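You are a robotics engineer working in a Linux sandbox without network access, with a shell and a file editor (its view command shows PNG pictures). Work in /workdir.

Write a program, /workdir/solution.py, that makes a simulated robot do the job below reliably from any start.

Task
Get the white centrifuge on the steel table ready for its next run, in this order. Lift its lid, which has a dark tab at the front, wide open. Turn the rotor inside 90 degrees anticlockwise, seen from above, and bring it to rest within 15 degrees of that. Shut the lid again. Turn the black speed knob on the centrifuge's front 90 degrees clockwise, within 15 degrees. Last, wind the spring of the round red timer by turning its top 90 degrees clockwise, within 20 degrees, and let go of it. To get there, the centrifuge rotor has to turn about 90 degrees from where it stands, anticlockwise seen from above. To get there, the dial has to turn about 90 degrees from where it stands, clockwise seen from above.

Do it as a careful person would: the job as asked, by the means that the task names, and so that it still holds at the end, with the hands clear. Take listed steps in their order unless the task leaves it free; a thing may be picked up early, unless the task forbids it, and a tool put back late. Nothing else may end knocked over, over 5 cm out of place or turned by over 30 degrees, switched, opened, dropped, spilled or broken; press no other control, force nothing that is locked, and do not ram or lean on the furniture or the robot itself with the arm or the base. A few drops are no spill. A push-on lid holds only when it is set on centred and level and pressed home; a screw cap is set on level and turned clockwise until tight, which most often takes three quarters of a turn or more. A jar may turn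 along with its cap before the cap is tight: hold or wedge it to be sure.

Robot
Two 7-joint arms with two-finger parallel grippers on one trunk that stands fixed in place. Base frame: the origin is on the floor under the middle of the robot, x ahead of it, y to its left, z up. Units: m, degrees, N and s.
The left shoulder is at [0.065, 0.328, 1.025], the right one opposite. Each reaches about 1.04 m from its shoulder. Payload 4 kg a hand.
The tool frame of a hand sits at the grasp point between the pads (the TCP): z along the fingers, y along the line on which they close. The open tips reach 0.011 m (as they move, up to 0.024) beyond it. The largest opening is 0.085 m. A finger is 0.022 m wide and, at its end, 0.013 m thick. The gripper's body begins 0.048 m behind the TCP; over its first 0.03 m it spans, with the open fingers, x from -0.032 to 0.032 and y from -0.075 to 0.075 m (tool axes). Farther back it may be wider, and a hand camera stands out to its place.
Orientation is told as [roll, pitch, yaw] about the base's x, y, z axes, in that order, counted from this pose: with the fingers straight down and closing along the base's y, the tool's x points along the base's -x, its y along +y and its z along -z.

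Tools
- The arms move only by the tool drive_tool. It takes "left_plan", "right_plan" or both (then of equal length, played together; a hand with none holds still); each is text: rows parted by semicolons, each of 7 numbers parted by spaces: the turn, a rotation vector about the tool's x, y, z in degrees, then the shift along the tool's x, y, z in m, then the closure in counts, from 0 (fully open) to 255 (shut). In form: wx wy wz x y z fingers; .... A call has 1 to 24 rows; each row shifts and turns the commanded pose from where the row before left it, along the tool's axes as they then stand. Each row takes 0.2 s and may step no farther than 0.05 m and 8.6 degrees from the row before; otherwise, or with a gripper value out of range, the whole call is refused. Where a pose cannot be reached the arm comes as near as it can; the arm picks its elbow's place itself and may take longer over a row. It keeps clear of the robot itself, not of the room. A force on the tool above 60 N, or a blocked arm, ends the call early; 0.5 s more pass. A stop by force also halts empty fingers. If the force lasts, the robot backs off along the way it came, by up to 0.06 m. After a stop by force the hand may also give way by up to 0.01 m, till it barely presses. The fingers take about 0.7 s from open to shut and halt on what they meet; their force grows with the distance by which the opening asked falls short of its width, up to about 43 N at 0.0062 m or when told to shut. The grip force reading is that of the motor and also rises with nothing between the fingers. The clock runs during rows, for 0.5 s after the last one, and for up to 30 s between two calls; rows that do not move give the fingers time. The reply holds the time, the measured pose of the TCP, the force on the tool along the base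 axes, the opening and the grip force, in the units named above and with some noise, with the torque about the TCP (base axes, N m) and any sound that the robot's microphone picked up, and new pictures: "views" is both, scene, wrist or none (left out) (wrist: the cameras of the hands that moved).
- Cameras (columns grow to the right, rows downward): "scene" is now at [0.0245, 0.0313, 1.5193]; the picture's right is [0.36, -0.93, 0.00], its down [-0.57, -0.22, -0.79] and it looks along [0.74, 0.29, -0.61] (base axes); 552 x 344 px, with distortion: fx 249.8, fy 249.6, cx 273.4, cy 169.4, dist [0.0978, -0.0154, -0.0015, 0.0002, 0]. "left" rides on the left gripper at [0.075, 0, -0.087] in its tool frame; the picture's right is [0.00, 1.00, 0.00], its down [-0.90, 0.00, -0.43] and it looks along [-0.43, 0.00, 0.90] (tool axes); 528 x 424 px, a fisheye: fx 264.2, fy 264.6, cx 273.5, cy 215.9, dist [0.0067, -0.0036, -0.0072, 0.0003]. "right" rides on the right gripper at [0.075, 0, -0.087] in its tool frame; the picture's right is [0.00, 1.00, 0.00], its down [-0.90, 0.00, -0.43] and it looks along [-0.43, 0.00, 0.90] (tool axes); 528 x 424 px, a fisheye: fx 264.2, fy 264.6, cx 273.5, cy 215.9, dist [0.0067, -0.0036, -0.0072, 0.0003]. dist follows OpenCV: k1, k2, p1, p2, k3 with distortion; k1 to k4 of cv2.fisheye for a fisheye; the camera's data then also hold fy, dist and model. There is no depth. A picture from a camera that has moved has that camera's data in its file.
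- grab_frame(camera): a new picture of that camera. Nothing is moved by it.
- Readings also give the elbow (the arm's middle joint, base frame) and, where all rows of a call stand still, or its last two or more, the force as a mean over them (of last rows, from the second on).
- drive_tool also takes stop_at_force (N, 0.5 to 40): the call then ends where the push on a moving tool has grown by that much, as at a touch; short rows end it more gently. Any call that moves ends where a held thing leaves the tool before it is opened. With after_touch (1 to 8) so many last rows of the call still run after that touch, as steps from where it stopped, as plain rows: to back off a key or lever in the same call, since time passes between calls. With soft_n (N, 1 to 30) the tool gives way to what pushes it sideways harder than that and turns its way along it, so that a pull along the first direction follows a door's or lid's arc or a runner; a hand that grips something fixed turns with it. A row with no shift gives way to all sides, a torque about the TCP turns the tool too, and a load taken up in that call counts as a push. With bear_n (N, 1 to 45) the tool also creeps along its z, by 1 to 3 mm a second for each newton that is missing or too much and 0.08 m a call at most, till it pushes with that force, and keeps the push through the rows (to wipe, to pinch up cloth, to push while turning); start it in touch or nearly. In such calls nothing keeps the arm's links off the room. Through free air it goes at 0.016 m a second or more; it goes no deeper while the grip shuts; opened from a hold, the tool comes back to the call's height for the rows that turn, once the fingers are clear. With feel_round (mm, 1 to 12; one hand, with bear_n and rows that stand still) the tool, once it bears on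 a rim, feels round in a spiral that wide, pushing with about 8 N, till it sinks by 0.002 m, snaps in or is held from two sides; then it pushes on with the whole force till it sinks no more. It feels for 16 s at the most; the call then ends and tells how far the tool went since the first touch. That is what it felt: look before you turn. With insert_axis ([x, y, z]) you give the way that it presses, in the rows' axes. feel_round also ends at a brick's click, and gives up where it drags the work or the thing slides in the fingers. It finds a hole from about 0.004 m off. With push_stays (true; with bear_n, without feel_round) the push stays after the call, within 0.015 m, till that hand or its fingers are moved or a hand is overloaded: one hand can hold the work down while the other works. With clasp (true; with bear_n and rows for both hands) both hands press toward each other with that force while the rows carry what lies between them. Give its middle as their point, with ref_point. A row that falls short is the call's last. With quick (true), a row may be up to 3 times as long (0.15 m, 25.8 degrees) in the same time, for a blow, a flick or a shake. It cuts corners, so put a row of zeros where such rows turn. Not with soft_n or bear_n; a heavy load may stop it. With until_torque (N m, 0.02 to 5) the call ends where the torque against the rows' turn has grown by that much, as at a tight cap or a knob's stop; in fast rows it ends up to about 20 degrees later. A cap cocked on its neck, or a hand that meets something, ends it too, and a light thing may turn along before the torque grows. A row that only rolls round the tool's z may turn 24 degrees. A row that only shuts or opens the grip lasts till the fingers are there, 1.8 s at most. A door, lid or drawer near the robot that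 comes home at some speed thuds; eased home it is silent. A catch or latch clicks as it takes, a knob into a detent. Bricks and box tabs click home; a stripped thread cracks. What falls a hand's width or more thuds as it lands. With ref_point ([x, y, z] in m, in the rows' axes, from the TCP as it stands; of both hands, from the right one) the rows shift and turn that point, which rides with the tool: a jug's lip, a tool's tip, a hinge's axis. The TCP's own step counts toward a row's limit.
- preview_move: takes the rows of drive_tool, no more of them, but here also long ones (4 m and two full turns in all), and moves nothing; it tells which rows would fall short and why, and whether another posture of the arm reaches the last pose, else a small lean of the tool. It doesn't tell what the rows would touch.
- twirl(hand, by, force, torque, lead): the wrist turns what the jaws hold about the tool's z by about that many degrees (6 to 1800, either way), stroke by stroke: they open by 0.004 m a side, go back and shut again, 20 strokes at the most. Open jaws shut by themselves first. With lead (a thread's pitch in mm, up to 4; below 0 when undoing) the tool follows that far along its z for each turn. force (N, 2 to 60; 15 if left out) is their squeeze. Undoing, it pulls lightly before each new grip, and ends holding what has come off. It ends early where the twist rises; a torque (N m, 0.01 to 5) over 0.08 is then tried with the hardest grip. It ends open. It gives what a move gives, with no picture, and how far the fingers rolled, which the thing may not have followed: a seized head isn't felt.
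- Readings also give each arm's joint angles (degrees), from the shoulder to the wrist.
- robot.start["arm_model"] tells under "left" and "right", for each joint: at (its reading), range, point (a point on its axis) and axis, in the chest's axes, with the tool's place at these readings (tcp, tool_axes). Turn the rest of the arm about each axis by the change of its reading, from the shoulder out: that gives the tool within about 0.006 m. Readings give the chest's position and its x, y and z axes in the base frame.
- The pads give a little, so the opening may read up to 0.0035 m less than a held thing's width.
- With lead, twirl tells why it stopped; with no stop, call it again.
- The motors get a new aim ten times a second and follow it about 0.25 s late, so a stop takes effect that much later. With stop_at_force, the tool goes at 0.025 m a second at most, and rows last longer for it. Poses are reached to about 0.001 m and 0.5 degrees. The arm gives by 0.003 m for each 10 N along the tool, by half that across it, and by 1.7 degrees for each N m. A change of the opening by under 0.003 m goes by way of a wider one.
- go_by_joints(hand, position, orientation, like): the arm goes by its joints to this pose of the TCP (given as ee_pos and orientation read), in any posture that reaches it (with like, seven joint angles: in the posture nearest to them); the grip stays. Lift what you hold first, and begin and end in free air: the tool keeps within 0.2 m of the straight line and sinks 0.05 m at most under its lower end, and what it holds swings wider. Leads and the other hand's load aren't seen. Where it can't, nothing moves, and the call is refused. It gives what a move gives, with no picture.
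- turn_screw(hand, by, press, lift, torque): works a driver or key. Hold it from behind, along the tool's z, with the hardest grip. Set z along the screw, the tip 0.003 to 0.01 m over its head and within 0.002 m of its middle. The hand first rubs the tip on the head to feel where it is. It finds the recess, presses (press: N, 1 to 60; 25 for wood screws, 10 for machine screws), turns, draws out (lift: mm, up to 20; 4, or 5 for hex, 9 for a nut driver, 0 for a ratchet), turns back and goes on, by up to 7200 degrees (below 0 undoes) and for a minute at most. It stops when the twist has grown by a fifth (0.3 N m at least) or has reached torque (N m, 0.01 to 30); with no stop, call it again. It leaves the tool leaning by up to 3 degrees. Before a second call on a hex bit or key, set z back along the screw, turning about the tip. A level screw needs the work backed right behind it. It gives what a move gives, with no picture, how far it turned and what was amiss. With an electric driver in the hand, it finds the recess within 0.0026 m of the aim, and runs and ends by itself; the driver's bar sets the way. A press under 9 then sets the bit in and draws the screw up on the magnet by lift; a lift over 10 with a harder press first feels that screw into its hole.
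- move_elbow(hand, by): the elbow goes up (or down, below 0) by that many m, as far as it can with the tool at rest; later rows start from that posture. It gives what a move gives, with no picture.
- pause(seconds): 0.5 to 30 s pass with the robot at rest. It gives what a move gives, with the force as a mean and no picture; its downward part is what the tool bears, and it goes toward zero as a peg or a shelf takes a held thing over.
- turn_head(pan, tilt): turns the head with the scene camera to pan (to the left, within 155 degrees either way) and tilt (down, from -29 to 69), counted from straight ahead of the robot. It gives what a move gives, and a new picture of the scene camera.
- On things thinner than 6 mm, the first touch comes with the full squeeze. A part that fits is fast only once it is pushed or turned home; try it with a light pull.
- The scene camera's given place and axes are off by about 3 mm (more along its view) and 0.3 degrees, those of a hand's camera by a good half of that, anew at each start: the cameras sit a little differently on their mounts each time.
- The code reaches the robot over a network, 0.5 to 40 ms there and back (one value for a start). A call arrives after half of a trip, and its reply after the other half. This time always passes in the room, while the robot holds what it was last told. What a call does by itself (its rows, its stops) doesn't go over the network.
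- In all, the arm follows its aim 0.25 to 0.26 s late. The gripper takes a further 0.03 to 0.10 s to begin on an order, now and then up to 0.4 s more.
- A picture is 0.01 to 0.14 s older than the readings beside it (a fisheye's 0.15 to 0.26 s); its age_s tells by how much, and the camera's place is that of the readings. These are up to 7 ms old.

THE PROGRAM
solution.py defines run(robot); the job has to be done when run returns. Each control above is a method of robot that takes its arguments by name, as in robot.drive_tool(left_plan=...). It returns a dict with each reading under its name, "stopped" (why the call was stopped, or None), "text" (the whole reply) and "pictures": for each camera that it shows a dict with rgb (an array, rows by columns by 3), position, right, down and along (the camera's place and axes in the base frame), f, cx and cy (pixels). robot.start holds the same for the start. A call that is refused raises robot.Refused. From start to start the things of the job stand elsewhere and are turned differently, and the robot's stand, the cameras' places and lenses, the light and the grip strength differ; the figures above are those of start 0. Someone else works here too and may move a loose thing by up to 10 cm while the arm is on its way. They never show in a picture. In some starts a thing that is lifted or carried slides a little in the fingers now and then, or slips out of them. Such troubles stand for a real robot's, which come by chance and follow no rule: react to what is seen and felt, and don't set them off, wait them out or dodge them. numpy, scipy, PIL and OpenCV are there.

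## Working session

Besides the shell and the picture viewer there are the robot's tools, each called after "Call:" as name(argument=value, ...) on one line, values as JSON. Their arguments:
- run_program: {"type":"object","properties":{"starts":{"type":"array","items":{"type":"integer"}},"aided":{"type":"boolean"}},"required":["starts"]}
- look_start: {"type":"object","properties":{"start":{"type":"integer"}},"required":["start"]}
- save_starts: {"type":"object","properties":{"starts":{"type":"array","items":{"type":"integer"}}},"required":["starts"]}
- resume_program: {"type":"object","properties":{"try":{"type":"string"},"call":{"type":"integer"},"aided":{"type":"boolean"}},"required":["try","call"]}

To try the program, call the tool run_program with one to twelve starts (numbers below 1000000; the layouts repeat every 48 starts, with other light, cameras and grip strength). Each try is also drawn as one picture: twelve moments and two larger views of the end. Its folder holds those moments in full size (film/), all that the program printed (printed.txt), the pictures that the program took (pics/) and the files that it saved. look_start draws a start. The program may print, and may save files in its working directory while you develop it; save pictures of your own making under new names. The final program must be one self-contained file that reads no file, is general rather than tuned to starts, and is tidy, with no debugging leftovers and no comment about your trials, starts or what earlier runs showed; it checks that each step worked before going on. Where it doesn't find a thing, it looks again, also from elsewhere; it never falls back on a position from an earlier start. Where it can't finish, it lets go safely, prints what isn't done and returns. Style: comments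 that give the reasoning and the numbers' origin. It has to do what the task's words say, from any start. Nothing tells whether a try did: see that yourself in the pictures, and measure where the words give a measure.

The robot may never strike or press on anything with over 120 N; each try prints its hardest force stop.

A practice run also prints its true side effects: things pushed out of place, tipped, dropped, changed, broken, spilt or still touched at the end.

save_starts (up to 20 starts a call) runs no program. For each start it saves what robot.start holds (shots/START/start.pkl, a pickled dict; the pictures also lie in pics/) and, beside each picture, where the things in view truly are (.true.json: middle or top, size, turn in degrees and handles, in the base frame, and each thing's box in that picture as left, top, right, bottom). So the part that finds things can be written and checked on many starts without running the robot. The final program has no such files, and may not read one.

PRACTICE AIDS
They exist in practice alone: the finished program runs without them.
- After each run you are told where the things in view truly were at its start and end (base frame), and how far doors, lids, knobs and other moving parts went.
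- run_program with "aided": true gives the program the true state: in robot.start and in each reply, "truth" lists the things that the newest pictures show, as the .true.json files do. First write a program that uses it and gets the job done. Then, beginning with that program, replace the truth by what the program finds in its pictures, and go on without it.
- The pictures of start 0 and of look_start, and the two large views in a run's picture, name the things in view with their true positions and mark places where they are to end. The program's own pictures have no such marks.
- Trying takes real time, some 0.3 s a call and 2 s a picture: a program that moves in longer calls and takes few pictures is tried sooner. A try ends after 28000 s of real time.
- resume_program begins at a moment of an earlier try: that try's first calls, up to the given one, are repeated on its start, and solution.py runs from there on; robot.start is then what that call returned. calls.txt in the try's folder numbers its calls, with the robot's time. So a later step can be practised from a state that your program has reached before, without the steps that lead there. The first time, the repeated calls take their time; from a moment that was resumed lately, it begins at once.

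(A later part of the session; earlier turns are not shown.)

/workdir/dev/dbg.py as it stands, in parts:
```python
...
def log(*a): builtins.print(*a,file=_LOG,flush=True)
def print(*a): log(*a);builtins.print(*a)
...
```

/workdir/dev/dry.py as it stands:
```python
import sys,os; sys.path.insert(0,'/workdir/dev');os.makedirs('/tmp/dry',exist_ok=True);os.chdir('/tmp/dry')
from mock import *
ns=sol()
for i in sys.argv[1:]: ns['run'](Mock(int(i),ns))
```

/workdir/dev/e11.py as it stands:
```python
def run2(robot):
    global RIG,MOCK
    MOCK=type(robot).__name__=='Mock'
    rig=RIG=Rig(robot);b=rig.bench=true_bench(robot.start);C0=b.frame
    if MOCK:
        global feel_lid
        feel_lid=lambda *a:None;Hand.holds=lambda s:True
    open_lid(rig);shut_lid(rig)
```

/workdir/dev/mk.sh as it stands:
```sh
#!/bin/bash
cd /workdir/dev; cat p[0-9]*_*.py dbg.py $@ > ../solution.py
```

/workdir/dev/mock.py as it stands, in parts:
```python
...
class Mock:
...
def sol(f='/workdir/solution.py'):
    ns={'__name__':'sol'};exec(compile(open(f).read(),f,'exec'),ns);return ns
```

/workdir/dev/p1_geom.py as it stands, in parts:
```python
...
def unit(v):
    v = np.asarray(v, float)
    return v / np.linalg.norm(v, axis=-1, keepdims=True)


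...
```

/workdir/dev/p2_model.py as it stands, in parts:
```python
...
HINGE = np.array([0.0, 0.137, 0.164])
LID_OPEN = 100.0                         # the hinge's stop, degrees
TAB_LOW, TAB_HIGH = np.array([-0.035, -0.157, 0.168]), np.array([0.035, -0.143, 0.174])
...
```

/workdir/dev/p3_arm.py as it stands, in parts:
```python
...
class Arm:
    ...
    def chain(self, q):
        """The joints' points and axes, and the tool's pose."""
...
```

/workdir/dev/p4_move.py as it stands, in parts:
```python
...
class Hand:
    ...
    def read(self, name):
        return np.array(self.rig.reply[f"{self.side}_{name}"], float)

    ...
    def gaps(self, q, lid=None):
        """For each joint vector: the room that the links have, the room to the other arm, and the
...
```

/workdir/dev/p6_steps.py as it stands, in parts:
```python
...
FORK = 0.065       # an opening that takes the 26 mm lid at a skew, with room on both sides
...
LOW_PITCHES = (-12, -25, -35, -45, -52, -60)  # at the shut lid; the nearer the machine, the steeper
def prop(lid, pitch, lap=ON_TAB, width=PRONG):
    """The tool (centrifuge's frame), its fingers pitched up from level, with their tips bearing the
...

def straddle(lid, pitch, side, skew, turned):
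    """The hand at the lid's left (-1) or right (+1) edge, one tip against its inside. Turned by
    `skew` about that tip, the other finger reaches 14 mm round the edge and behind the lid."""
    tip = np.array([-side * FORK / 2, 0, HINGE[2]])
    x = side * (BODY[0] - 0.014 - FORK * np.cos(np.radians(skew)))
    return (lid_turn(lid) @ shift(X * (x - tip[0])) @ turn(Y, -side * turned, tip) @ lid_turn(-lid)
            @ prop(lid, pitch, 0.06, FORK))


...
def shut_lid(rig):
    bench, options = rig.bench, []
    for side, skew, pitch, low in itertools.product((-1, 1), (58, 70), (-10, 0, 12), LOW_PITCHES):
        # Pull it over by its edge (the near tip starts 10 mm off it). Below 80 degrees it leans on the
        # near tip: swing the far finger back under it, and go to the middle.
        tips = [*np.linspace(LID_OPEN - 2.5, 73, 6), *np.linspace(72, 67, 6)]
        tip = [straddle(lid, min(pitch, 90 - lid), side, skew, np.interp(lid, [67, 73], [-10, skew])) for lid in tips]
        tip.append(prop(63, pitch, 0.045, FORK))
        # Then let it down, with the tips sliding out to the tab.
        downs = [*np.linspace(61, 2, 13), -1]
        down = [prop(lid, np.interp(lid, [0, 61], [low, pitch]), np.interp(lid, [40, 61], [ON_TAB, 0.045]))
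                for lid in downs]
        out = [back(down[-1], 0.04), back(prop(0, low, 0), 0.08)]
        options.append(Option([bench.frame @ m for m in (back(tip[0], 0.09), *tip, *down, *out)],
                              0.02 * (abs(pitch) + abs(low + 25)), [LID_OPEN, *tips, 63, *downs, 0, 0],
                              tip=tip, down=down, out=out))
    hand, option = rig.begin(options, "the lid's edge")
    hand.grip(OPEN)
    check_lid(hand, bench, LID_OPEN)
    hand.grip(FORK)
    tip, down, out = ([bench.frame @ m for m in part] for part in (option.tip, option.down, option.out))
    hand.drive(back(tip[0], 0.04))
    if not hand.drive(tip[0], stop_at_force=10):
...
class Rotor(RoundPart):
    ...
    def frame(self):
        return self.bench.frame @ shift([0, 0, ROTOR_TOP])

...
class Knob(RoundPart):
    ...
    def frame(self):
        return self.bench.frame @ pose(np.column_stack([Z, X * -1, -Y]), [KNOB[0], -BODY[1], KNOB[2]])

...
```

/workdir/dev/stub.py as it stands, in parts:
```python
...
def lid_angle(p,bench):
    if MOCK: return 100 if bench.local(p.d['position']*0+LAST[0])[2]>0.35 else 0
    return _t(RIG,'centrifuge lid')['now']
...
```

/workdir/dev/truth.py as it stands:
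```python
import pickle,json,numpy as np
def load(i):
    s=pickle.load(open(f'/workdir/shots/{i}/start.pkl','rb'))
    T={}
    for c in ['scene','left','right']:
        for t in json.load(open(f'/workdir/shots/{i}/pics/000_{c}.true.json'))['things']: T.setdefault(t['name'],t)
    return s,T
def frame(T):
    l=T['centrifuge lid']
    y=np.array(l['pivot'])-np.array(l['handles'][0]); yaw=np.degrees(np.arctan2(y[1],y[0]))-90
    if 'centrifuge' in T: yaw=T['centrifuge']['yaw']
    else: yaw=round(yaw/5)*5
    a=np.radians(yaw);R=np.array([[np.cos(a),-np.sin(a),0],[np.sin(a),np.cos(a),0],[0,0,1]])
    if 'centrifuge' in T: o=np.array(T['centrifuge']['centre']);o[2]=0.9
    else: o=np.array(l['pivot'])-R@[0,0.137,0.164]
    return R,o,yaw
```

```bash
cd /workdir/dev; python3 - <<'E'
s=open('p6_steps.py').read()
s=s.replace("def straddle(lid, pitch, side, skew, turned):","def straddle(lid, pitch, lap, side, skew, turned):").replace("@ prop(lid, pitch, 0.06, FORK))","@ prop(lid, pitch, lap, FORK))")
s=s.replace("for side, skew, pitch, low in itertools.product((-1, 1), (58, 70), (-10, 0, 12), LOW_PITCHES):","for side, (skew, lap), pitch, low in itertools.product((-1, 1), ((58, 0.07), (70, 0.07), (55, 0.14)), (-10, 0, 12),\n                                                           LOW_PITCHES):")
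s=s.replace("tips = [*np.linspace(LID_OPEN - 2.5, 73, 6), *np.linspace(72, 67, 6)]","first = LID_OPEN - np.degrees(0.009 / (HINGE[1] - TAB_LOW[1] - lap))\n        tips = [*np.linspace(first, 73, 6), *np.linspace(72, 67, 6)]")
s=s.replace("tip = [straddle(lid, min(pitch, 90 - lid), side, skew, np.interp(lid, [67, 73], [-10, skew])) for lid in tips]","tip = [straddle(lid, min(pitch, 90 - lid), lap, side, skew, np.interp(lid, [67, 73], [-10, skew]))\n               for lid in tips]")
s=s.replace("0.02 * (abs(pitch) + abs(low + 25)),","0.02 * (abs(pitch) + abs(low + 25)) + 3 * lap,").replace("starts 10 mm off","starts 9 mm off")
open('p6_steps.py','w').write(s)
E
./mk.sh stub.py e11.py; for i in 0 4 5 8 10 17 19 22 27 29 30; do python3 dry.py $i; echo $i $(grep -E "PLAN the|TROU" /tmp/dry/log.txt | sed -e 's/array//g' -e 's/ options//g' -e 's/PLAN the lid.s//g'); done
python3 - <<'E'
import sys;sys.path.insert(0,'/workdir/dev')
from truth import *
import collections
D=collections.defaultdict(list)
for i in range(36):
    s,T=load(i);R,o,yaw=frame(T);D[(round(yaw),round(o[0],2),round(o[1],2))].append(i)
for k in sorted(D): print(k,D[k])
E
```

```text
TROUBLE the left arm fell short
0 tab left [([-0. , 0.91, -0.42]), ([-0. , 0.97, -0.26])] 24 2.7s cost 0.0 edge left [([ 0.85, 0.52, -0.11]), ([ 0. , 0.91, -0.42])] 108 4.0s cost 0.4 TROUBLE the left arm fell short
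TROUBLE the lid is not seen at 100 degrees
4 tab right [([ 0. , 0.5 , -0.87]), ([ 0. , 0.97, -0.26])] 24 1.5s cost 0.7 edge right [([ 0.82, 0.56, -0.12]), ([ 0. , 0.5 , -0.87])] 108 2.7s cost 1.3 TROUBLE the lid is not seen at 100 degrees
TROUBLE the lid is not seen at 100 degrees
5 tab right [([ 0. , 0.82, -0.57]), ([0., 1., 0.])] 24 1.8s cost 0.3 edge left [([ 0.82, 0.57, -0.07]), ([ 0. , 0.98, -0.21])] 108 3.2s cost 0.7 TROUBLE the lid is not seen at 100 degrees
8 tab left [([-0. , 0.91, -0.42]), ([0. , 0.97, 0.26])] 24 1.8s cost 0.3 edge left [([ 0.85, 0.53, -0.07]), ([ 0. , 0.91, -0.42])] 108 4.5s cost 0.2
10 tab left [([ 0. , 0.71, -0.71]), ([ 0. , 0.97, -0.26])] 24 3.0s cost 0.4 edge left [([ 0.85, 0.53, -0.07]), ([ 0. , 0.71, -0.71])] 108 3.3s cost 0.6
TROUBLE the lid is not seen at 100 degrees
17 tab left [([ 0. , 0.71, -0.71]), ([ 0. , 0.97, -0.26])] 24 2.9s cost 0.4 edge left [([ 0.82, 0.57, -0.07]), ([-0. , 0.71, -0.71])] 108 2.9s cost 0.8 TROUBLE the lid is not seen at 100 degrees
19 tab left [([ 0. , 0.91, -0.42]), ([ 0., 1., -0.])] 24 1.4s cost 0.1 edge left [([ 0.85, 0.52, -0.11]), ([-0. , 0.98, -0.21])] 108 4.4s cost 0.7
22 tab right [([ 0. , 0.71, -0.71]), ([ 0. , 0.97, -0.26])] 24 2.9s cost 0.4 edge left [([ 0.85, 0.53, -0.07]), ([ 0. , 0.82, -0.57])] 108 4.0s cost 0.4
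TROUBLE the lid is not seen at 100 degrees
27 tab left [([ 0. , 0.71, -0.71]), ([ 0. , 0.97, -0.26])] 24 2.7s cost 0.4 edge left [([ 0.82, 0.57, -0.07]), ([-0. , 0.71, -0.71])] 108 2.9s cost 0.8 TROUBLE the lid is not seen at 100 degrees
TROUBLE the lid is not seen at 100 degrees
29 tab left [([ 0. , 0.82, -0.57]), ([ 0. , 0.97, -0.26])] 24 2.5s cost 0.2 edge left [([ 0.82, 0.57, -0.07]), ([-0. , 0.82, -0.57])] 108 2.3s cost 0.6 TROUBLE the lid is not seen at 100 degrees
TROUBLE the lid is not seen at 100 degrees
30 tab left [([ 0. , 0.5 , -0.87]), ([ 0. , 0.97, -0.26])] 24 1.7s cost 0.7 edge left [([ 0.82, 0.56, -0.12]), ([ 0. , 0.5 , -0.87])] 108 2.2s cost 1.3 TROUBLE the lid is not seen at 100 degrees
(-90, np.float64(0.55), np.float64(-0.4)) [25]
(-90, np.float64(0.55), np.float64(-0.35)) [4]
(-90, np.float64(0.6), np.float64(-0.4)) [7, 11, 16]
(-90, np.float64(0.6), np.float64(0.0)) [22]
(-90, np.float64(0.6), np.float64(0.1)) [10]
(-90, np.float64(0.6), np.float64(0.3)) [30]
(-90, np.float64(0.65), np.float64(-0.4)) [9, 14, 33]
(-90, np.float64(0.65), np.float64(0.15)) [17, 27]
(-90, np.float64(0.7), np.float64(0.1)) [29]
(-45, np.float64(0.57), np.float64(0.28)) [32]
(-45, np.float64(0.64), np.float64(0.14)) [6, 23, 24, 31]
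(-45, np.float64(0.64), np.float64(0.21)) [20]
(-45, np.float64(0.67), np.float64(0.11)) [18]
(-45, np.float64(0.67), np.float64(0.18)) [0]
(-45, np.float64(0.71), np.float64(0.07)) [5, 26]
(-45, np.float64(0.71), np.float64(0.14)) [1, 2, 3, 12, 15, 21, 35]
(-45, np.float64(0.74), np.float64(0.18)) [8, 13, 28, 34]
(0, np.float64(0.45), np.float64(0.6)) [19]
```

```bash
cd /workdir/dev; sed -i 's/\[2\]>0.35 else 0/[2]>0.29 else 0/' stub.py; ./mk.sh stub.py e11.py; python3 dry.py 0; tail -8 /tmp/dry/log.txt | cut -c1-200
```

```text
TROUBLE the left arm fell short
#28 dr l t52 [-180.2  136.8  383.3] F [ 0.7 -0.1  0.1] M [ 0.05 -0.01  0.  ] w85.2 g0 [27, 5, 59, 111, 73, -49, -71]   
#29 pause {'seconds': 0.5}  
#30 snap left 
#31 dr l t53 [-180.2  136.8  383.3] F [ 0.7 -0.1  0.1] M [ 0.05 -0.01  0.  ] w85.2 g0 [27, 5, 59, 111, 73, -49, -71]   
#32 dr l t54 [-137.8  162.8  377.8] F [ 0.7 -0.1  0.1] M [ 0.05 -0.01  0.  ] w85.2 g0 [25, 13, 58, 106, 68, -51, -73]   
#33 dr l t55 [-103.9  183.5  373.4] F [ 0.7 -0.1  0.1] M [ 0.05 -0.01  0.  ] w85.2 g0 [24, 19, 57, 101, 64, -51, -75]   
#34 dr l t58 [-108.    81.2  378.1] F [ 0.7 -0.1  0.1] M [ 0.05 -0.01  0.  ] w85.2 g0 [26, -2, 23, 107, 100, 3, -87]  out of reach 
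TROUBLE the left arm fell short
```

Call:
run_program(starts=[0,4,5,8,10,19,29,30], aided=true)

```text
start 0: the program ran to its end; ended at 106 s after 49 calls; force stops 0; side effects: none; picture: runs/024_start0/film.png
truly, at the start (base frame, m): centrifuge lid middle [0.671, 0.176, 1.076], turned to -0.0 degrees (shut 0.0, open 100.0); centrifuge speed knob middle [0.587, 0.05, 0.932], turned to 0.0 degrees (shut 0.0, open 270.0); dial middle [0.572, -0.039, 0.948], turned to 0.0 degrees (shut 0.0, open 355.0); centrifuge middle [0.673, 0.178, 0.98], turned -45.0 degrees; lab timer middle [0.572, -0.039, 0.917], turned 169.0 degrees
truly, at the end (base frame, m): centrifuge lid middle [0.671, 0.176, 1.076], turned to -0.0 degrees (shut 0.0, open 100.0); centrifuge speed knob middle [0.587, 0.05, 0.932], turned to 0.0 degrees (shut 0.0, open 270.0); dial middle [0.572, -0.039, 0.948], turned to 0.0 degrees (shut 0.0, open 355.0); lab timer middle [0.572, -0.039, 0.917], turned 169.0 degrees; centrifuge power button middle [0.63, 0.016, 0.926], slid to -0.0 (shut 0.0, open 0.002); centrifuge middle [0.673, 0.178, 0.98], turned -45.0 degrees
truly, parts that move: centrifuge lid turns from 0 (shut) to 100 (open) degrees: -0 at the start, -0 to 100 on the way, -0 at the end; centrifuge speed knob turns from 0 (shut) to 270 (open) degrees: 0 at the start, 0 to 0 on the way, 0 at the end; dial turns from 0 (shut) to 355 (open) degrees: 0 at the start, 0 to 0 on the way, 0 at the end; centrifuge power button slides from 0 (shut) to 2 (open) mm: -0 at the start, -0 to -0 on the way, -0 at the end; centrifuge rotor turns from 0 (shut) to 180 (open) degrees: -0 at the start, -0 to -0 on the way, 0 at the end

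start 4: the program ran to its end; ended at 92 s after 46 calls; force stops 0; side effects: none; picture: runs/024_start4/film.png
truly, at the start (base frame, m): centrifuge lid middle [0.549, -0.35, 1.076], turned to -0.0 degrees (shut 0.0, open 100.0); centrifuge speed knob middle [0.401, -0.38, 0.932], turned to 0.0 degrees (shut 0.0, open 270.0); dial middle [0.338, -0.32, 0.948], turned to 0.0 degrees (shut 0.0, open 355.0); lab timer middle [0.338, -0.32, 0.917], turned -69.0 degrees; centrifuge power button middle [0.407, -0.434, 0.926], slid to -0.0 (shut 0.0, open 0.002); centrifuge middle [0.552, -0.35, 0.98], turned -90.0 degrees
truly, at the end (base frame, m): centrifuge lid middle [0.549, -0.35, 1.076], turned to -0.0 degrees (shut 0.0, open 100.0); centrifuge speed knob middle [0.401, -0.38, 0.932], turned to 0.0 degrees (shut 0.0, open 270.0); dial middle [0.338, -0.32, 0.948], turned to 0.0 degrees (shut 0.0, open 355.0); lab timer middle [0.338, -0.32, 0.917], turned -69.0 degrees; centrifuge middle [0.552, -0.35, 0.98], turned -90.0 degrees
truly, parts that move: centrifuge lid turns from 0 (shut) to 100 (open) degrees: -0 at the start, -0 to 100 on the way, -0 at the end; centrifuge speed knob turns from 0 (shut) to 270 (open) degrees: 0 at the start, 0 to 0 on the way, 0 at the end; dial turns from 0 (shut) to 355 (open) degrees: 0 at the start, 0 to 0 on the way, 0 at the end; centrifuge power button slides from 0 (shut) to 2 (open) mm: -0 at the start, -0 to -0 on the way, -0 at the end; centrifuge rotor turns from 0 (shut) to 180 (open) degrees: 0 at the start, 0 to 0 on the way, -0 at the end

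start 5: the program ran to its end; ended at 95 s after 48 calls; force stops 0; side effects: none; picture: runs/024_start5/film.png
truly, at the start (base frame, m): centrifuge lid middle [0.707, 0.07, 1.076], turned to -0.0 degrees (shut 0.0, open 100.0); centrifuge speed knob middle [0.623, -0.056, 0.932], turned to 0.0 degrees (shut 0.0, open 270.0); dial middle [0.854, -0.253, 0.948], turned to 0.0 degrees (shut 0.0, open 355.0)
truly, at the end (base frame, m): centrifuge lid middle [0.707, 0.07, 1.076], turned to -0.0 degrees (shut 0.0, open 100.0); centrifuge speed knob middle [0.623, -0.056, 0.932], turned to 0.0 degrees (shut 0.0, open 270.0); dial middle [0.854, -0.253, 0.948], turned to 0.0 degrees (shut 0.0, open 355.0); centrifuge power button middle [0.665, -0.09, 0.926], slid to -0.0 (shut 0.0, open 0.002); centrifuge middle [0.709, 0.072, 0.98], turned -45.0 degrees; lab timer middle [0.854, -0.253, 0.917], turned 45.0 degrees
truly, parts that move: centrifuge lid turns from 0 (shut) to 100 (open) degrees: -0 at the start, -0 to 100 on the way, -0 at the end; centrifuge speed knob turns from 0 (shut) to 270 (open) degrees: 0 at the start, 0 to 0 on the way, 0 at the end; dial turns from 0 (shut) to 355 (open) degrees: 0 at the start, 0 to 0 on the way, 0 at the end; centrifuge power button slides from 0 (shut) to 2 (open) mm: -0 at the start, -0 to -0 on the way, -0 at the end; centrifuge rotor turns from 0 (shut) to 180 (open) degrees: 0 at the start, 0 to 0 on the way, 0 at the end

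start 8: the program ran to its end; ended at 93 s after 47 calls; force stops 0; side effects: none; picture: runs/024_start8/film.png
truly, at the start (base frame, m): centrifuge lid middle [0.742, 0.176, 1.076], turned to -0.0 degrees (shut 0.0, open 100.0); centrifuge speed knob middle [0.658, 0.05, 0.932], turned to 0.0 degrees (shut 0.0, open 270.0); dial middle [0.787, -0.08, 0.948], turned to 0.0 degrees (shut 0.0, open 355.0); centrifuge middle [0.744, 0.178, 0.98], turned -45.0 degrees
truly, at the end (base frame, m): centrifuge lid middle [0.742, 0.176, 1.076], turned to -0.0 degrees (shut 0.0, open 100.0); centrifuge speed knob middle [0.658, 0.05, 0.932], turned to 0.0 degrees (shut 0.0, open 270.0); dial middle [0.787, -0.08, 0.948], turned to 0.0 degrees (shut 0.0, open 355.0); centrifuge power button middle [0.701, 0.016, 0.926], slid to -0.0 (shut 0.0, open 0.002); centrifuge middle [0.744, 0.178, 0.98], turned -45.0 degrees; lab timer middle [0.787, -0.08, 0.917], turned 114.0 degrees
truly, parts that move: centrifuge lid turns from 0 (shut) to 100 (open) degrees: -0 at the start, -0 to 100 on the way, -0 at the end; centrifuge speed knob turns from 0 (shut) to 270 (open) degrees: 0 at the start, 0 to 0 on the way, 0 at the end; dial turns from 0 (shut) to 355 (open) degrees: 0 at the start, 0 to 0 on the way, 0 at the end; centrifuge power button slides from 0 (shut) to 2 (open) mm: -0 at the start, -0 to -0 on the way, -0 at the end; centrifuge rotor turns from 0 (shut) to 180 (open) degrees: 0 at the start, 0 to 0 on the way, 0 at the end

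start 10: the program ran to its end; ended at 83 s after 43 calls; force stops 0; side effects: none; picture: runs/024_start10/film.png
truly, at the start (base frame, m): centrifuge lid middle [0.599, 0.1, 1.076], turned to -0.0 degrees (shut 0.0, open 100.0); centrifuge speed knob middle [0.451, 0.07, 0.932], turned to 0.0 degrees (shut 0.0, open 270.0); dial middle [0.553, -0.127, 0.948], turned to 0.0 degrees (shut 0.0, open 355.0); lab balance tare button middle [0.501, -0.51, 0.961], slid to -0.0 (shut 0.0, open 0.002); balance pan middle [0.621, -0.45, 0.993], turned -90.0 degrees; lab balance side door middle [0.62, -0.551, 1.092], slid to 0.0 (shut 0.0, open 0.108); bottle cap middle [0.4, -0.67, 1.069], turned -90.0 degrees; lab timer middle [0.553, -0.127, 0.917], turned 145.0 degrees; centrifuge middle [0.602, 0.1, 0.98], turned -90.0 degrees; waste bottle middle [0.4, -0.67, 0.988], turned -90.0 degrees; centrifuge power button middle [0.457, 0.016, 0.926], slid to -0.0 (shut 0.0, open 0.002)
truly, at the end (base frame, m): centrifuge lid middle [0.599, 0.1, 1.076], turned to -0.0 degrees (shut 0.0, open 100.0); centrifuge speed knob middle [0.451, 0.07, 0.932], turned to 0.0 degrees (shut 0.0, open 270.0); dial middle [0.553, -0.127, 0.948], turned to 0.0 degrees (shut 0.0, open 355.0); centrifuge power button middle [0.457, 0.016, 0.926], slid to -0.0 (shut 0.0, open 0.002); lab balance tare button middle [0.501, -0.51, 0.961], slid to -0.0 (shut 0.0, open 0.002); centrifuge middle [0.602, 0.1, 0.98], turned -90.0 degrees; balance pan middle [0.621, -0.45, 0.993], turned -90.0 degrees; lab balance side door middle [0.62, -0.551, 1.092], slid to 0.0 (shut 0.0, open 0.108); bottle cap middle [0.4, -0.67, 1.069], turned -90.0 degrees; lab timer middle [0.553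, -0.127, 0.917], turned 145.0 degrees; waste bottle middle [0.4, -0.67, 0.988], turned -90.0 degrees
truly, parts that move: centrifuge lid turns from 0 (shut) to 100 (open) degrees: -0 at the start, -0 to 100 on the way, -0 at the end; centrifuge speed knob turns from 0 (shut) to 270 (open) degrees: 0 at the start, 0 to 0 on the way, 0 at the end; dial turns from 0 (shut) to 355 (open) degrees: 0 at the start, 0 to 0 on the way, 0 at the end; lab balance tare button slides from 0 (shut) to 2 (open) mm: -0 at the start, -0 to -0 on the way, -0 at the end; lab balance side door slides from 0 (shut) to 108 (open) mm: 0 at the start, 0 to 0 on the way, 0 at the end; centrifuge power button slides from 0 (shut) to 2 (open) mm: -0 at the start, -0 to -0 on the way, -0 at the end; centrifuge rotor turns from 0 (shut) to 180 (open) degrees: 0 at the start, 0 to 0 on the way, -0 at the end

start 19: the program ran to its end; ended at 75 s after 37 calls; force stops 0; side effects: centrifuge lid is still touched; picture: runs/024_start19/film.png
truly, at the start (base frame, m): centrifuge lid middle [0.45, 0.599, 1.076], turned to -0.0 degrees (shut 0.0, open 100.0); centrifuge speed knob middle [0.48, 0.451, 0.932], turned to 0.0 degrees (shut 0.0, open 270.0); dial middle [0.684, 0.359, 0.948], turned to 0.0 degrees (shut 0.0, open 355.0); centrifuge middle [0.45, 0.602, 0.98], turned 0.0 degrees; centrifuge plug middle [0.35, 0.938, 1.1], turned 0.0 degrees; centrifuge cord middle [0.376, 0.87, 0.943]
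truly, at the end (base frame, m): centrifuge lid middle [0.451, 0.627, 1.147], turned to 31.4 degrees (shut 0.0, open 100.0); centrifuge rotor middle [0.451, 0.603, 0.991], turned to 0.2 degrees (shut 0.0, open 180.0); centrifuge speed knob middle [0.48, 0.451, 0.932], turned to 0.0 degrees (shut 0.0, open 270.0); dial middle [0.684, 0.359, 0.948], turned to 0.0 degrees (shut 0.0, open 355.0); centrifuge middle [0.451, 0.603, 0.98], turned 0.0 degrees; lab timer middle [0.684, 0.359, 0.917], turned -81.0 degrees
truly, parts that move: centrifuge lid turns from 0 (shut) to 100 (open) degrees: -0 at the start, -0 to 100 on the way, 31.4 at the end; centrifuge speed knob turns from 0 (shut) to 270 (open) degrees: 0 at the start, 0 to 0 on the way, 0 at the end; dial turns from 0 (shut) to 355 (open) degrees: 0 at the start, 0 to 0 on the way, 0 at the end; centrifuge power button slides from 0 (shut) to 2 (open) mm: -0 at the start, -0 to -0 on the way, -0 at the end; centrifuge rotor turns from 0 (shut) to 180 (open) degrees: 0.2 at the start, 0.2 to 0.2 on the way, 0.2 at the end
TROUBLE the left arm fell short

start 29: the program ran to its end; ended at 83 s after 43 calls; force stops 0; side effects: none; picture: runs/024_start29/film.png
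truly, at the start (base frame, m): centrifuge lid middle [0.699, 0.1, 1.076], turned to -0.0 degrees (shut 0.0, open 100.0); centrifuge speed knob middle [0.551, 0.07, 0.932], turned to 0.0 degrees (shut 0.0, open 270.0); dial middle [0.855, -0.11, 0.948], turned to 0.0 degrees (shut 0.0, open 355.0); lab balance tare button middle [0.601, -0.51, 0.961], slid to -0.0 (shut 0.0, open 0.002); bottle cap middle [0.5, -0.67, 1.069], turned -90.0 degrees; balance pan middle [0.721, -0.45, 0.993], turned -90.0 degrees; waste bottle middle [0.5, -0.67, 0.988], turned -90.0 degrees; lab balance side door middle [0.72, -0.551, 1.092], slid to 0.0 (shut 0.0, open 0.108); centrifuge power button middle [0.557, 0.016, 0.926], slid to -0.0 (shut 0.0, open 0.002); centrifuge middle [0.702, 0.1, 0.98], turned -90.0 degrees
truly, at the end (base frame, m): centrifuge lid middle [0.699, 0.1, 1.076], turned to -0.0 degrees (shut 0.0, open 100.0); centrifuge speed knob middle [0.551, 0.07, 0.932], turned to 0.0 degrees (shut 0.0, open 270.0); dial middle [0.855, -0.11, 0.948], turned to 0.0 degrees (shut 0.0, open 355.0); centrifuge power button middle [0.557, 0.016, 0.926], slid to -0.0 (shut 0.0, open 0.002); centrifuge middle [0.702, 0.1, 0.98], turned -90.0 degrees; lab balance tare button middle [0.601, -0.51, 0.961], slid to -0.0 (shut 0.0, open 0.002); bottle cap middle [0.5, -0.67, 1.069], turned -90.0 degrees; balance pan middle [0.721, -0.45, 0.993], turned -90.0 degrees; waste bottle middle [0.5, -0.67, 0.988], turned -90.0 degrees; lab balance side door middle [0.72, -0.551, 1.092], slid to 0.0 (shut 0.0, open 0.108)
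truly, parts that move: centrifuge lid turns from 0 (shut) to 100 (open) degrees: -0 at the start, -0 to 100 on the way, -0 at the end; centrifuge speed knob turns from 0 (shut) to 270 (open) degrees: 0 at the start, 0 to 0 on the way, 0 at the end; dial turns from 0 (shut) to 355 (open) degrees: 0 at the start, 0 to 0 on the way, 0 at the end; lab balance tare button slides from 0 (shut) to 2 (open) mm: -0 at the start, -0 to -0 on the way, -0 at the end; lab balance side door slides from 0 (shut) to 108 (open) mm: 0 at the start, 0 to 0 on the way, 0 at the end; centrifuge power button slides from 0 (shut) to 2 (open) mm: -0 at the start, -0 to -0 on the way, -0 at the end; centrifuge rotor turns from 0 (shut) to 180 (open) degrees: 0 at the start, 0 to 0 on the way, -0 at the end

start 30: the program ran to its end; ended at 79 s after 42 calls; force stops 0; side effects: none; picture: runs/024_start30/film.png
truly, at the start (base frame, m): centrifuge lid middle [0.599, 0.3, 1.076], turned to -0.0 degrees (shut 0.0, open 100.0); centrifuge speed knob middle [0.451, 0.27, 0.932], turned to 0.0 degrees (shut 0.0, open 270.0); dial middle [0.64, 0.112, 0.948], turned to 0.0 degrees (shut 0.0, open 355.0); bottle cap middle [0.4, -0.47, 1.069], turned -90.0 degrees; waste bottle middle [0.4, -0.47, 0.988], turned -90.0 degrees; lab balance tare button middle [0.501, -0.31, 0.961], slid to -0.0 (shut 0.0, open 0.002); lab balance side door middle [0.62, -0.351, 1.092], slid to 0.0 (shut 0.0, open 0.108); centrifuge power button middle [0.457, 0.216, 0.926], slid to -0.0 (shut 0.0, open 0.002); centrifuge middle [0.602, 0.3, 0.98], turned -90.0 degrees; balance pan middle [0.621, -0.25, 0.993], turned -90.0 degrees; stirrer plate heat dial middle [0.463, -0.605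, 0.95], turned to 270.0 degrees (shut 270.0, open 0.0); lab timer middle [0.64, 0.112, 0.917], turned -169.0 degrees; stirrer plate stir dial middle [0.463, -0.695, 0.95], turned to 0.0 degrees (shut 0.0, open 180.0); stirrer plate middle [0.605, -0.65, 0.95], turned -90.0 degrees
truly, at the end (base frame, m): centrifuge lid middle [0.599, 0.3, 1.076], turned to -0.0 degrees (shut 0.0, open 100.0); centrifuge speed knob middle [0.451, 0.27, 0.932], turned to 0.0 degrees (shut 0.0, open 270.0); dial middle [0.64, 0.112, 0.948], turned to 0.0 degrees (shut 0.0, open 355.0); bottle cap middle [0.4, -0.47, 1.069], turned -90.0 degrees; waste bottle middle [0.4, -0.47, 0.988], turned -90.0 degrees; lab balance tare button middle [0.501, -0.31, 0.961], slid to -0.0 (shut 0.0, open 0.002); lab balance side door middle [0.62, -0.351, 1.092], slid to 0.0 (shut 0.0, open 0.108); centrifuge power button middle [0.457, 0.216, 0.926], slid to -0.0 (shut 0.0, open 0.002); centrifuge middle [0.602, 0.3, 0.98], turned -90.0 degrees; balance pan middle [0.621, -0.25, 0.993], turned -90.0 degrees; stirrer plate heat dial middle [0.463, -0.605, 0.95], turned to 270.0 degrees (shut 270.0, open 0.0); lab timer middle [0.64, 0.112, 0.917], turned -169.0 degrees; stirrer plate stir dial middle [0.463, -0.695, 0.95], turned to 0.0 degrees (shut 0.0, open 180.0); stirrer plate middle [0.605, -0.65, 0.95], turned -90.0 degrees
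truly, parts that move: centrifuge lid turns from 0 (shut) to 100 (open) degrees: -0 at the start, -0 to 100 on the way, -0 at the end; centrifuge speed knob turns from 0 (shut) to 270 (open) degrees: 0 at the start, 0 to 0 on the way, 0 at the end; dial turns from 0 (shut) to 355 (open) degrees: 0 at the start, 0 to 0 on the way, 0 at the end; lab balance tare button slides from 0 (shut) to 2 (open) mm: -0 at the start, -0 to -0 on the way, -0 at the end; lab balance side door slides from 0 (shut) to 108 (open) mm: 0 at the start, 0 to 0 on the way, 0 at the end; centrifuge power button slides from 0 (shut) to 2 (open) mm: -0 at the start, -0 to -0 on the way, -0 at the end; stirrer plate heat dial turns from 270 (shut) to 0 (open) degrees: 270 at the start, 270 to 270 on the way, 270 at the end; stirrer plate stir dial turns from 0 (shut) to 180 (open) degrees: 0 at the start, 0 to 0 on the way, 0 at the end
```

```bash
cd /workdir/runs; grep -c thud 024_*/log.txt | tr '\n' ' '; echo; for s in 19 0; do grep -A40 "PLAN the lid's edge" 024_start$s/log.txt | grep -v -E 'snap|pause' | sed -e "s/'knob.*//" | cut -c1-420; done; grep -B12 "PLAN the lid's edge" 024_start19/log.txt | cut -c1-150
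```

```text
024_start0/log.txt:0 024_start10/log.txt:0 024_start19/log.txt:0 024_start29/log.txt:0 024_start30/log.txt:0 024_start4/log.txt:0 024_start5/log.txt:0 024_start8/log.txt:0 
PLAN the lid's edge left [array([ 0.85,  0.52, -0.11]), array([-0.  ,  0.98, -0.21])] 108 options 3.3s cost 0.7
#28 dr l t56 [-180.   136.6  383.2] F [ 0.3 -0.3  0.4] M [0.01 0.03 0.  ] w85.1 g0 [-107, -5, -4, 118, 88, -70, -74]  {'lid': 100.0, 
#31 dr l t59 [-179.9  136.5  383.2] F [ 0.4  0.6 -0.1] M [-0.02  0.   -0.02] w65.2 g0 [-107, -5, -4, 118, 88, -70, -74]  {'lid': 100.0, 'rotor': 0.2, 
#32 dr l t60 [-137.7  162.5  378.7] F [ 0.  -0.1  0.6] M [-0.01 -0.01  0.  ] w65.2 g0 [-101, -1, -9, 116, 83, -61, -72]  {'lid': 100.0, 'rotor': 0.2, 
#33 dr l t62 [-103.1  184.1  373.2] F [-0.5 -0.4  0.4] M [ 0.02 -0.01  0.01] w65.2 g0 [-97, 2, -12, 114, 79, -54, -69]  {'lid': 100.0, 'rotor': 0.2, 
#34 dr l t67 [-106.4   41.1  366.5] F [ 0.3 -0.9 -0.8] M [-0.02  0.01  0.01] w65.2 g0 [-134, -65, -41, 118, 118, -36, -157]  {'lid': 68.6, 'rotor': 0.2, 
#35 dr l t70 [ -0.5   4.  378. ] F [-0.2 -1.3 -1.3] M [ 0.02  0.03 -0.06] w65.2 g1 [-170, -90, -7, 96, 100, -92, -175]  {'lid': 63.2, 'rotor': 0.2, 
#36 dr l t72 [ -1.   -8.6 374.1] F [-0.4 -0.5 -0.5] M [-0.02 -0.01 -0.01] w20.0 g0 [-170, -91, -5, 97, 100, -94, -175]  {'lid': 61.3, 'rotor': 0.2, 
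#37 dr l t75 [  -0.5 -130.6  310.5] F [-0.8 -0.6 -1.3] M [-0.03 -0.04  0.  ] w19.7 g0 [-170, -98, 18, 99, 104, -118, -175]  left hand out of reach, approached as far as the arm can: row 14 (row 14: joint 6, 7 at its end (1 is at the shoulder); short by 0.013 m and 0.0 degrees) {'lid': 31.4, 'rotor': 0.2, 
TROUBLE the left arm fell short
PLAN the lid's edge left [array([ 0.85,  0.52, -0.11]), array([ 0.  ,  0.91, -0.42])] 108 options 3.1s cost 0.4
#34 dr l t73 [-180.   137.1  383.2] F [0.7 0.7 0.1] M [-0.01 -0.01  0.  ] w85.1 g0 [26, 5, 59, 111, 72, -49, -70]  {'lid': 100.0, 
#37 dr l t75 [-180.   137.1  383.3] F [0.7 0.7 0.1] M [ 0.01 -0.02 -0.01] w65.4 g0 [26, 5, 59, 111, 72, -49, -70]  {'lid': 100.0, 'rotor': -0.0, 
#38 dr l t76 [-137.3  162.8  377.5] F [ 0.1 -0.1  0.9] M [-0.    0.04  0.03] w65.4 g0 [26, 14, 59, 106, 67, -51, -73]  {'lid': 100.0, 'rotor': -0.0, 
#39 dr l t78 [-103.4  183.2  372.6] F [-0.1  0.5 -1.4] M [-0.01 -0.01 -0.02] w65.4 g0 [24, 19, 56, 101, 64, -51, -75]  {'lid': 100.0, 'rotor': -0.0, 
#40 dr l t88 [-106.3   40.   367.3] F [-0.4 -1.2 -0.8] M [ 0.01 -0.01 -0.03] w65.4 g0 [-6, 25, -60, 95, 101, 92, -104]  {'lid': 68.9, 'rotor': -0.0, 
#41 dr l t92 [  0.    4.4 378.2] F [ 0.6 -0.6  0. ] M [-0.04  0.02 -0.03] w65.4 g0 [25, 37, -35, 64, 99, 100, -98]  {'lid': 63.4, 'rotor': -0.0, 
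#42 dr l t94 [  0.   -9.6 375.7] F [-0.1 -1.  -0.8] M [-0.02  0.04  0.03] w19.7 g0 [26, 37, -35, 64, 99, 101, -99]  {'lid': 61.5, 'rotor': -0.0, 
#43 dr l t99 [   0.5 -173.9  185.4] F [-1.1 -1.8 -1.4] M [-0.06 -0.03  0.01] w19.7 g0 [45, 43, -26, 74, 76, 103, -123]  {'lid': 4.2, 'rotor': -0.0, 
#44 dr l t100 [   0.5 -174.9  174. ] F [-0.4 -2.2 -0.5] M [-0.04 -0.02 -0.03] w19.7 g0 [45, 44, -26, 75, 75, 102, -124]  {'lid': 1.9, 'rotor': -0.0, 
#45 dr l t102 [   0.6 -174.4  159.3] F [0.6 0.3 0.6] M [-0.01  0.01  0.02] w19.7 g0 [45, 44, -25, 76, 75, 101, -126]  {'lid': -0.0, 'rotor': 0.0, 
#46 dr l t104 [  -0.4 -256.5  202.5] F [ 1.  -0.4  0.2] M [0.01 0.03 0.01] w19.7 g0 [59, 43, -16, 66, 67, 106, -120]  {'lid': -0.0, 'rotor': 0.0, 
#47 dr l t105 [  -0.4 -256.4  202.1] F [-0.3 -0.3  1.5] M [-0.01 -0.   -0.01] w85.1 g0 [59, 43, -16, 66, 67, 106, -120]  {'lid': -0.0, 'rotor': 0.0, 
#16 dr l t24 [  -0.2 -174.8  159. ] F [-0.2  0.4 -0.2] M [ 0.03 -0.06  0.01] w20.4 g0 [-114, -49, -104, 102, 21, 61, -98]  {'lid': -0.0, 'knob': 0.0, 
#17 dr l t30 [ -0.8 -43.4 397.8] F [ 0.5 -2.5  1.3] M [ 0.02 -0.05 -0.03] w20.4 g0 [-119, -36, -90, 90, 42, 61, -85]  {'lid': 56.5, 'knob': 0.0, 'dial
#18 dr l t34 [ -0.1 148.2 419.8] F [0.3 0.7 0.1] M [0.04 0.01 0.  ] w20.4 g0 [-148, -41, -89, 93, 52, 30, -94]  {'lid': 100.0, 'knob': 0.0, 'dial': 0.
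#19 dr l t36 [  0.1  60.1 420.4] F [0.1 0.1 0.2] M [-0.03  0.    0.04] w20.4 g0 [-133, -41, -86, 96, 50, 40, -93]  {'lid': 100.0, 'knob': 0.0, 'dial':
#20 dr l t37 [ -0.1  60.4 420.4] F [0.6 0.2 0.1] M [-0.01  0.   -0.01] w85.1 g0 [-133, -41, -86, 96, 50, 40, -92]  {'lid': 100.0, 'knob': 0.0, 'dial':
#21 pause {'seconds': 0.5} {'lid': 100.0, 'knob': 0.0, 'dial': 0.0}
#22 snap left {'lid': 100.0, 'knob': 0.0, 'dial': 0.0}
#23 go l t44 [-176.5  136.8  586.2] F [-0.5 -0.1  0.6] M [0.01 0.04 0.01] w85.1 g0 [-135, -18, -88, 84, 76, 62, -88] dq3 {'lid': 100.0, 'knob': 0.0, '
#24 go l t46 [-293.4  236.1  469.4] F [-0.6  0.5 -0.4] M [-0.02  0.02 -0.01] w85.1 g0 [-142, 8, -101, 98, 93, 69, -74] dq4 {'lid': 100.0, 'knob': 0.0,
#25 go l t48 [-202.2  148.4  269.1] F [ 0.2  0.1 -0.5] M [ 0.02 -0.03 -0.05] w85.1 g0 [-152, 40, -127, 125, 92, 51, -50] dq2 {'lid': 100.0, 'knob': 0.
#26 go l t55 [-180.1  136.5  383.5] F [ 0.4 -0.5 -1.2] M [-0.03 -0.05 -0.04] w85.1 g0 [-107, -5, -4, 118, 88, -70, -74] dq136 {'lid': 100.0, 'knob': 0
#27 dr l t56 [-179.9  136.5  383.2] F [ 0.9 -0.1  0.2] M [ 0.01 -0.01  0.  ] w85.1 g0 [-107, -5, -4, 118, 88, -70, -74]  {'lid': 100.0, 'knob': 0.0, '
PLAN the lid's edge left [array([ 0.85,  0.52, -0.11]), array([-0.  ,  0.98, -0.21])] 108 options 3.3s cost 0.7
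```

```bash
cd /workdir/runs; cat 0{18,19,20,23,24}_*/log.txt | grep -o ' dq[0-9]*' | sed 's/ dq//' | sort -n | uniq -c | tr '\n' ';'; echo; grep -E ' dq([1-9][0-9]+) |REFUSED' 0{18,19,20,23,24}_*/log.txt | cut -c1-200; cd ../dev; python3 - <<'E'
import sys;sys.path.insert(0,'/workdir/dev')
from truth import *
s,T=load(19);print(s['arm_model']['left']['range'],s['arm_model']['right']['range'])
E
python3 dry.py 19; grep -B5 "PLAN the lid's edge" /tmp/dry/log.txt | cut -c1-150
```

```text
    120 0;     78 1;     46 2;     46 3;     26 4;     17 5;      4 6;      5 7;      4 8;      1 10;      1 20;      1 46;      1 90;      1 136;
020_start0/log.txt:#175 go l t286 [-146.5 -179.9  325.4] F [-0.1 -0.4  0.2] M [-0.02 -0.06 -0.02] w84.7 g0 [68, -3, 23, 86, 28, 78, 130] dq10 {'lid': -0.0, 'knob': 90.6, 'dial': 90.8, 'timer': ([0.575
020_start8/log.txt:REFUSED go_by_joints it found no way there; nothing moved
024_start19/log.txt:#26 go l t55 [-180.1  136.5  383.5] F [ 0.4 -0.5 -1.2] M [-0.03 -0.05 -0.04] w85.1 g0 [-107, -5, -4, 118, 88, -70, -74] dq136 {'lid': 100.0, 'knob': 0.0, 'dial': 0.0}
024_start29/log.txt:#26 go l t55 [-175.2  118.6  309.9] F [-0.1  0.3  0.5] M [-0.02  0.05  0.02] w85.4 g0 [-40, 62, -67, 54, -31, 48, 82] dq46 {'lid': 100.0, 'knob': 0.0, 'dial': 0.0}
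024_start4/log.txt:#28 go r t59 [-30.7   4.3 376.1] F [ 0.5  0.4 -0.2] M [ 0.02 -0.    0.03] w85.2 g0 [-111, -54, -71, 67, -10, 76, -68] dq20 {'lid': 100.0, 'knob': 0.0, 'dial': 0.0, 'timer': ([0.338,
024_start4/log.txt:#29 go r t63 [-175.4  119.1  316.5] F [ 0.4 -0.3  0.2] M [-0.01  0.02 -0.01] w85.2 g0 [-117, -53, -122, 58, 41, 73, -85] dq90 {'lid': 100.0, 'knob': 0.0, 'dial': 0.0}
[[-175.0, 175.0], [-126.0, 126.0], [-175.0, 175.0], [2.0, 145.0], [-175.0, 175.0], [-117.0, 117.0], [-175.0, 175.0]] [[-175.0, 175.0], [-126.0, 126.0], [-175.0, 175.0], [2.0, 145.0], [-175.0, 175.0], [-117.0, 117.0], [-175.0, 175.0]]
#17 go l t28 [-66.7 105.5 331.7] F [-0.3 -0.2  1.2] M [ 0.03  0.01 -0.02] w85.1 g0 [-136, -13, -105, 107, 69, 49, -84] dq0  
#18 go l t31 [-102.   102.6  282.3] F [-0.3 -0.2  1.2] M [ 0.03  0.01 -0.02] w85.1 g0 [-138, 11, -119, 117, 81, 55, -71] dq0  
#19 go l t33 [-166.7  125.3  310.7] F [-0.3 -0.2  1.2] M [ 0.03  0.01 -0.02] w85.1 g0 [-144, 43, -133, 124, 94, 59, -52] dq0  
#20 go l t36 [-180.2  136.8  383.3] F [-0.3 -0.2  1.2] M [ 0.03  0.01 -0.02] w85.1 g0 [-132, 78, -148, 118, 93, 60, -43] dq0  
#21 dr l t36 [-180.2  136.8  383.3] F [-0.3 -0.2  1.2] M [ 0.03  0.01 -0.02] w85.1 g0 [-132, 78, -148, 118, 93, 60, -43]   
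PLAN the lid's edge left [array([ 0.85,  0.52, -0.11]), array([-0.  ,  0.98, -0.21])] 108 options 3.2s cost 0.7cat: '018_*/log.txt': No such file or directory
cat: '019_*/log.txt': No such file or directory
grep: 018_*/log.txt: No such file or directory
grep: 019_*/log.txt: No such file or directory
```

```bash
cd /workdir/dev; for i in 4 29; do python3 dry.py $i; grep -B7 "PLAN the lid's edge" /tmp/dry/log.txt | grep ' go ' | sed 's/F .* w85/ /' | cut -c1-150; grep -B8 "PLAN the lid's edge" ../runs/024_start$i/log.txt | grep ' go '| sed 's/F .* w85/ /' | cut -c1-110; done; cat > /tmp/elb.py <<'E'
import sys,os;sys.path.insert(0,'/workdir/dev');os.chdir('/tmp/dry')
from mock import *
np.set_printoptions(suppress=True,precision=3,linewidth=200)
ns=sol();m=Mock(19,ns);rig=ns['Rig'](m);rig.bench=ns['true_bench'](m.start)
for h,q in ((0,[-132, 78, -148, 118, 93, 60, -43]),(0,[-144, 43, -133, 124, 94, 59, -52]),(0,[-107,-5,-4,118,88,-70,-74])):
    H=rig.hands[h];q=np.radians([q]);P,_,t=H.arm.chain(q);print('elbow',P[0,3],'wrist',P[0,5],'tcp',t[0,:3,3],H.gaps(q,100)[:2])
E
python3 /tmp/elb.py
```

```text
#19 go r t33 [122.9  -3.5 356.5]  .3 g0 [-87, 16, -107, 93, 62, 64, -69] dq0  
#20 go r t36 [ 162.4 -119.4  320.2]  .3 g0 [-99, -3, -92, 87, 33, 76, -76] dq0  
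#21 go r t38 [ 113.9 -174.3  309.1]  .3 g0 [-110, -23, -77, 82, 4, 88, -83] dq0  
#22 go r t41 [ 11.2 -40.4 372.4]  .3 g0 [-115, -55, -59, 70, -23, 83, -60] dq0  
#23 go r t43 [-175.8  119.3  316.4]  .3 g0 [-120, -87, -40, 58, -50, 78, -38] dq0  
#25 go r t52 [146.3 -31.1 344.2]  .2 g0 [-91, 11, -103, 91, 54, 65, -71] dq0 {'lid': 100.0, 'knob': 0.0, 'dial
#26 go r t55 [ 148.1 -157.   314.3]  .2 g0 [-105, -15, -82, 84, 16, 80, -78] dq1 {'lid': 100.0, 'knob': 0.0, '
#27 go r t57 [  67.7 -103.8  348. ]  .2 g0 [-114, -41, -66, 75, -12, 85, -71] dq0 {'lid': 100.0, 'knob': 0.0, 
#28 go r t59 [-30.7   4.3 376.1]  .2 g0 [-111, -54, -71, 67, -10, 76, -68] dq20 {'lid': 100.0, 'knob': 0.0, 'd
#29 go r t63 [-175.4  119.1  316.5]  .2 g0 [-117, -53, -122, 58, 41, 73, -85] dq90 {'lid': 100.0, 'knob': 0.0,
#16 go l t26 [  8.1  88.9 404.4]  .1 g0 [-12, 30, -53, 71, 73, 24, -38] dq0  
#17 go l t28 [-23.5  89.8 426.5]  .1 g0 [-27, 33, -58, 78, 60, -1, -7] dq0  
#18 go l t31 [-240.1  149.8  374. ]  .1 g0 [-45, 47, -67, 77, 41, -5, 19] dq0  
#19 go l t33 [-204.2  159.5  316.3]  .1 g0 [-43, 61, -83, 66, 28, 20, 38] dq0  
#20 go l t36 [-175.4  118.8  310.1]  .1 g0 [-42, 75, -99, 55, 16, 44, 57] dq0  
#22 go l t45 [ -2.3  93.2 399.8]  .4 g0 [-11, 29, -48, 72, 70, 21, -37] dq1 {'lid': 100.0, 'knob': 0.0, 'dial'
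#23 go l t47 [-46.2  97.5 423. ]  .4 g0 [-27, 32, -55, 78, 54, -4, -1] dq3 {'lid': 100.0, 'knob': 0.0, 'dial':
#24 go l t49 [-228.4  146.4  376.6]  .4 g0 [-44, 46, -66, 78, 40, -7, 21] dq0 {'lid': 100.0, 'knob': 0.0, 'dia
#25 go l t51 [-196.1  159.2  317.2]  .4 g0 [-43, 60, -82, 66, 29, 18, 38] dq0 {'lid': 100.0, 'knob': 0.0, 'dia
#26 go l t55 [-175.2  118.6  309.9]  .4 g0 [-40, 62, -67, 54, -31, 48, 82] dq46 {'lid': 100.0, 'knob': 0.0, 'd
elbow [-0.2277  0.6238  1.1156] wrist [0.0075 0.5745 1.3184] tcp [0.2693 0.7363 1.2858] (array([0.1603]), array([0.5701]))
elbow [-0.1788  0.4836  1.3357] wrist [0.1356 0.4855 1.3314] tcp [0.2866 0.7275 1.2116] (array([0.1512]), array([0.5021]))
elbow [0.0657 0.293  1.4439] wrist [0.0059 0.5761 1.3209] tcp [0.2661 0.7402 1.2869] (array([0.1228]), array([0.3245]))
```

```bash
cat > /tmp/elb.py <<'E'
import sys,os,re,glob;sys.path.insert(0,'/workdir/dev');os.chdir('/tmp/dry')
from mock import *
np.set_printoptions(suppress=True,precision=3,linewidth=200)
ns=sol();m=Mock(19,ns);rig=ns['Rig'](m);rig.bench=ns['true_bench'](m.start);unit=ns['unit']
def f(h,q):
    H=rig.hands[h];P,_,t=H.arm.chain(np.radians([q]));S,E,W=H.arm.shoulder,P[0,3],P[0,5];a=unit(W-S);e=unit(E-S-a*(a@(E-S)));u=unit(np.array([0,0,1])-a*a[2])
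    return [np.degrees(np.arctan2(np.cross(u,e)@a,u@e))*(1 if h else -1),E[2],E[2]-W[2],E[2]-t[0,2,3],E[0],abs(q[1])]
A=[]
for fn in glob.glob('/workdir/runs/*/log.txt'):
    for l in open(fn):
        k=re.match(r"#\d+ go (.) .* g\d+ (\[.*?\]) dq(\d+)",l)
        if k and int(k[3])<12: A.append(f(int(k[1]=='r'),eval(k[2])))
A=np.array(A);print(len(A));print(np.percentile(A,[0,1,5,50,95,99,100],axis=0))
print('rejected')
for h,q in ((0,[-132, 78, -148, 118, 93, 60, -43]),(1,[-120, -87, -40, 58, -50, 78, -38]),(1,[-117,-66,-52,66,-32,81,-53]),(0,[-42, 75, -99, 55, 16, 44, 57])): print(np.array(f(h,q)))
print('given')
for h,q in ((0,[-107,-5,-4,118,88,-70,-74]),(1,[-117, -53, -122, 58, 41, 73, -85]),(1,[-111, -54, -71, 67, -10, 76, -68]),(0,[-40, 62, -67, 54, -31, 48, 82]),(0,[-43, 60, -82, 66, 29, 18, 38])): print(np.array(f(h,q)))
E
python3 /tmp/elb.py
```

```text
459
[[-108.5073    1.0994   -0.176    -0.2664   -0.1826    0.    ]
 [ -71.6346    1.2407   -0.1518   -0.1548   -0.0082    1.    ]
 [ -40.7802    1.2742   -0.0993   -0.0219    0.0376    3.    ]
 [  -6.4545    1.3982   -0.034     0.2155    0.1203   27.    ]
 [  60.1901    1.4448    0.1354    0.3353    0.2869   53.    ]
 [  71.7823    1.4455    0.1691    0.3776    0.325    60.    ]
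 [  78.194     1.4456    0.2026    0.4008    0.376    79.    ]]
rejected
[132.364    1.1156  -0.2028  -0.1702  -0.2277  78.    ]
[-135.2728    1.0428   -0.2085   -0.1732    0.2642   87.    ]
[-112.5001    1.1914   -0.2089   -0.088     0.2284   66.    ]
[92.8885  1.1398 -0.0917 -0.0701  0.3523 75.    ]
given
[-0.718   1.4439  0.123   0.157   0.0657  5.    ]
[-47.4717   1.2737   0.0171   0.0535   0.2006  53.    ]
[-86.5445   1.2673  -0.1434  -0.0091   0.1742  54.    ]
[59.6844  1.2276 -0.0044  0.0147  0.3365 62.    ]
[69.4168  1.2407 -0.0348  0.0197  0.3168 60.    ]
```

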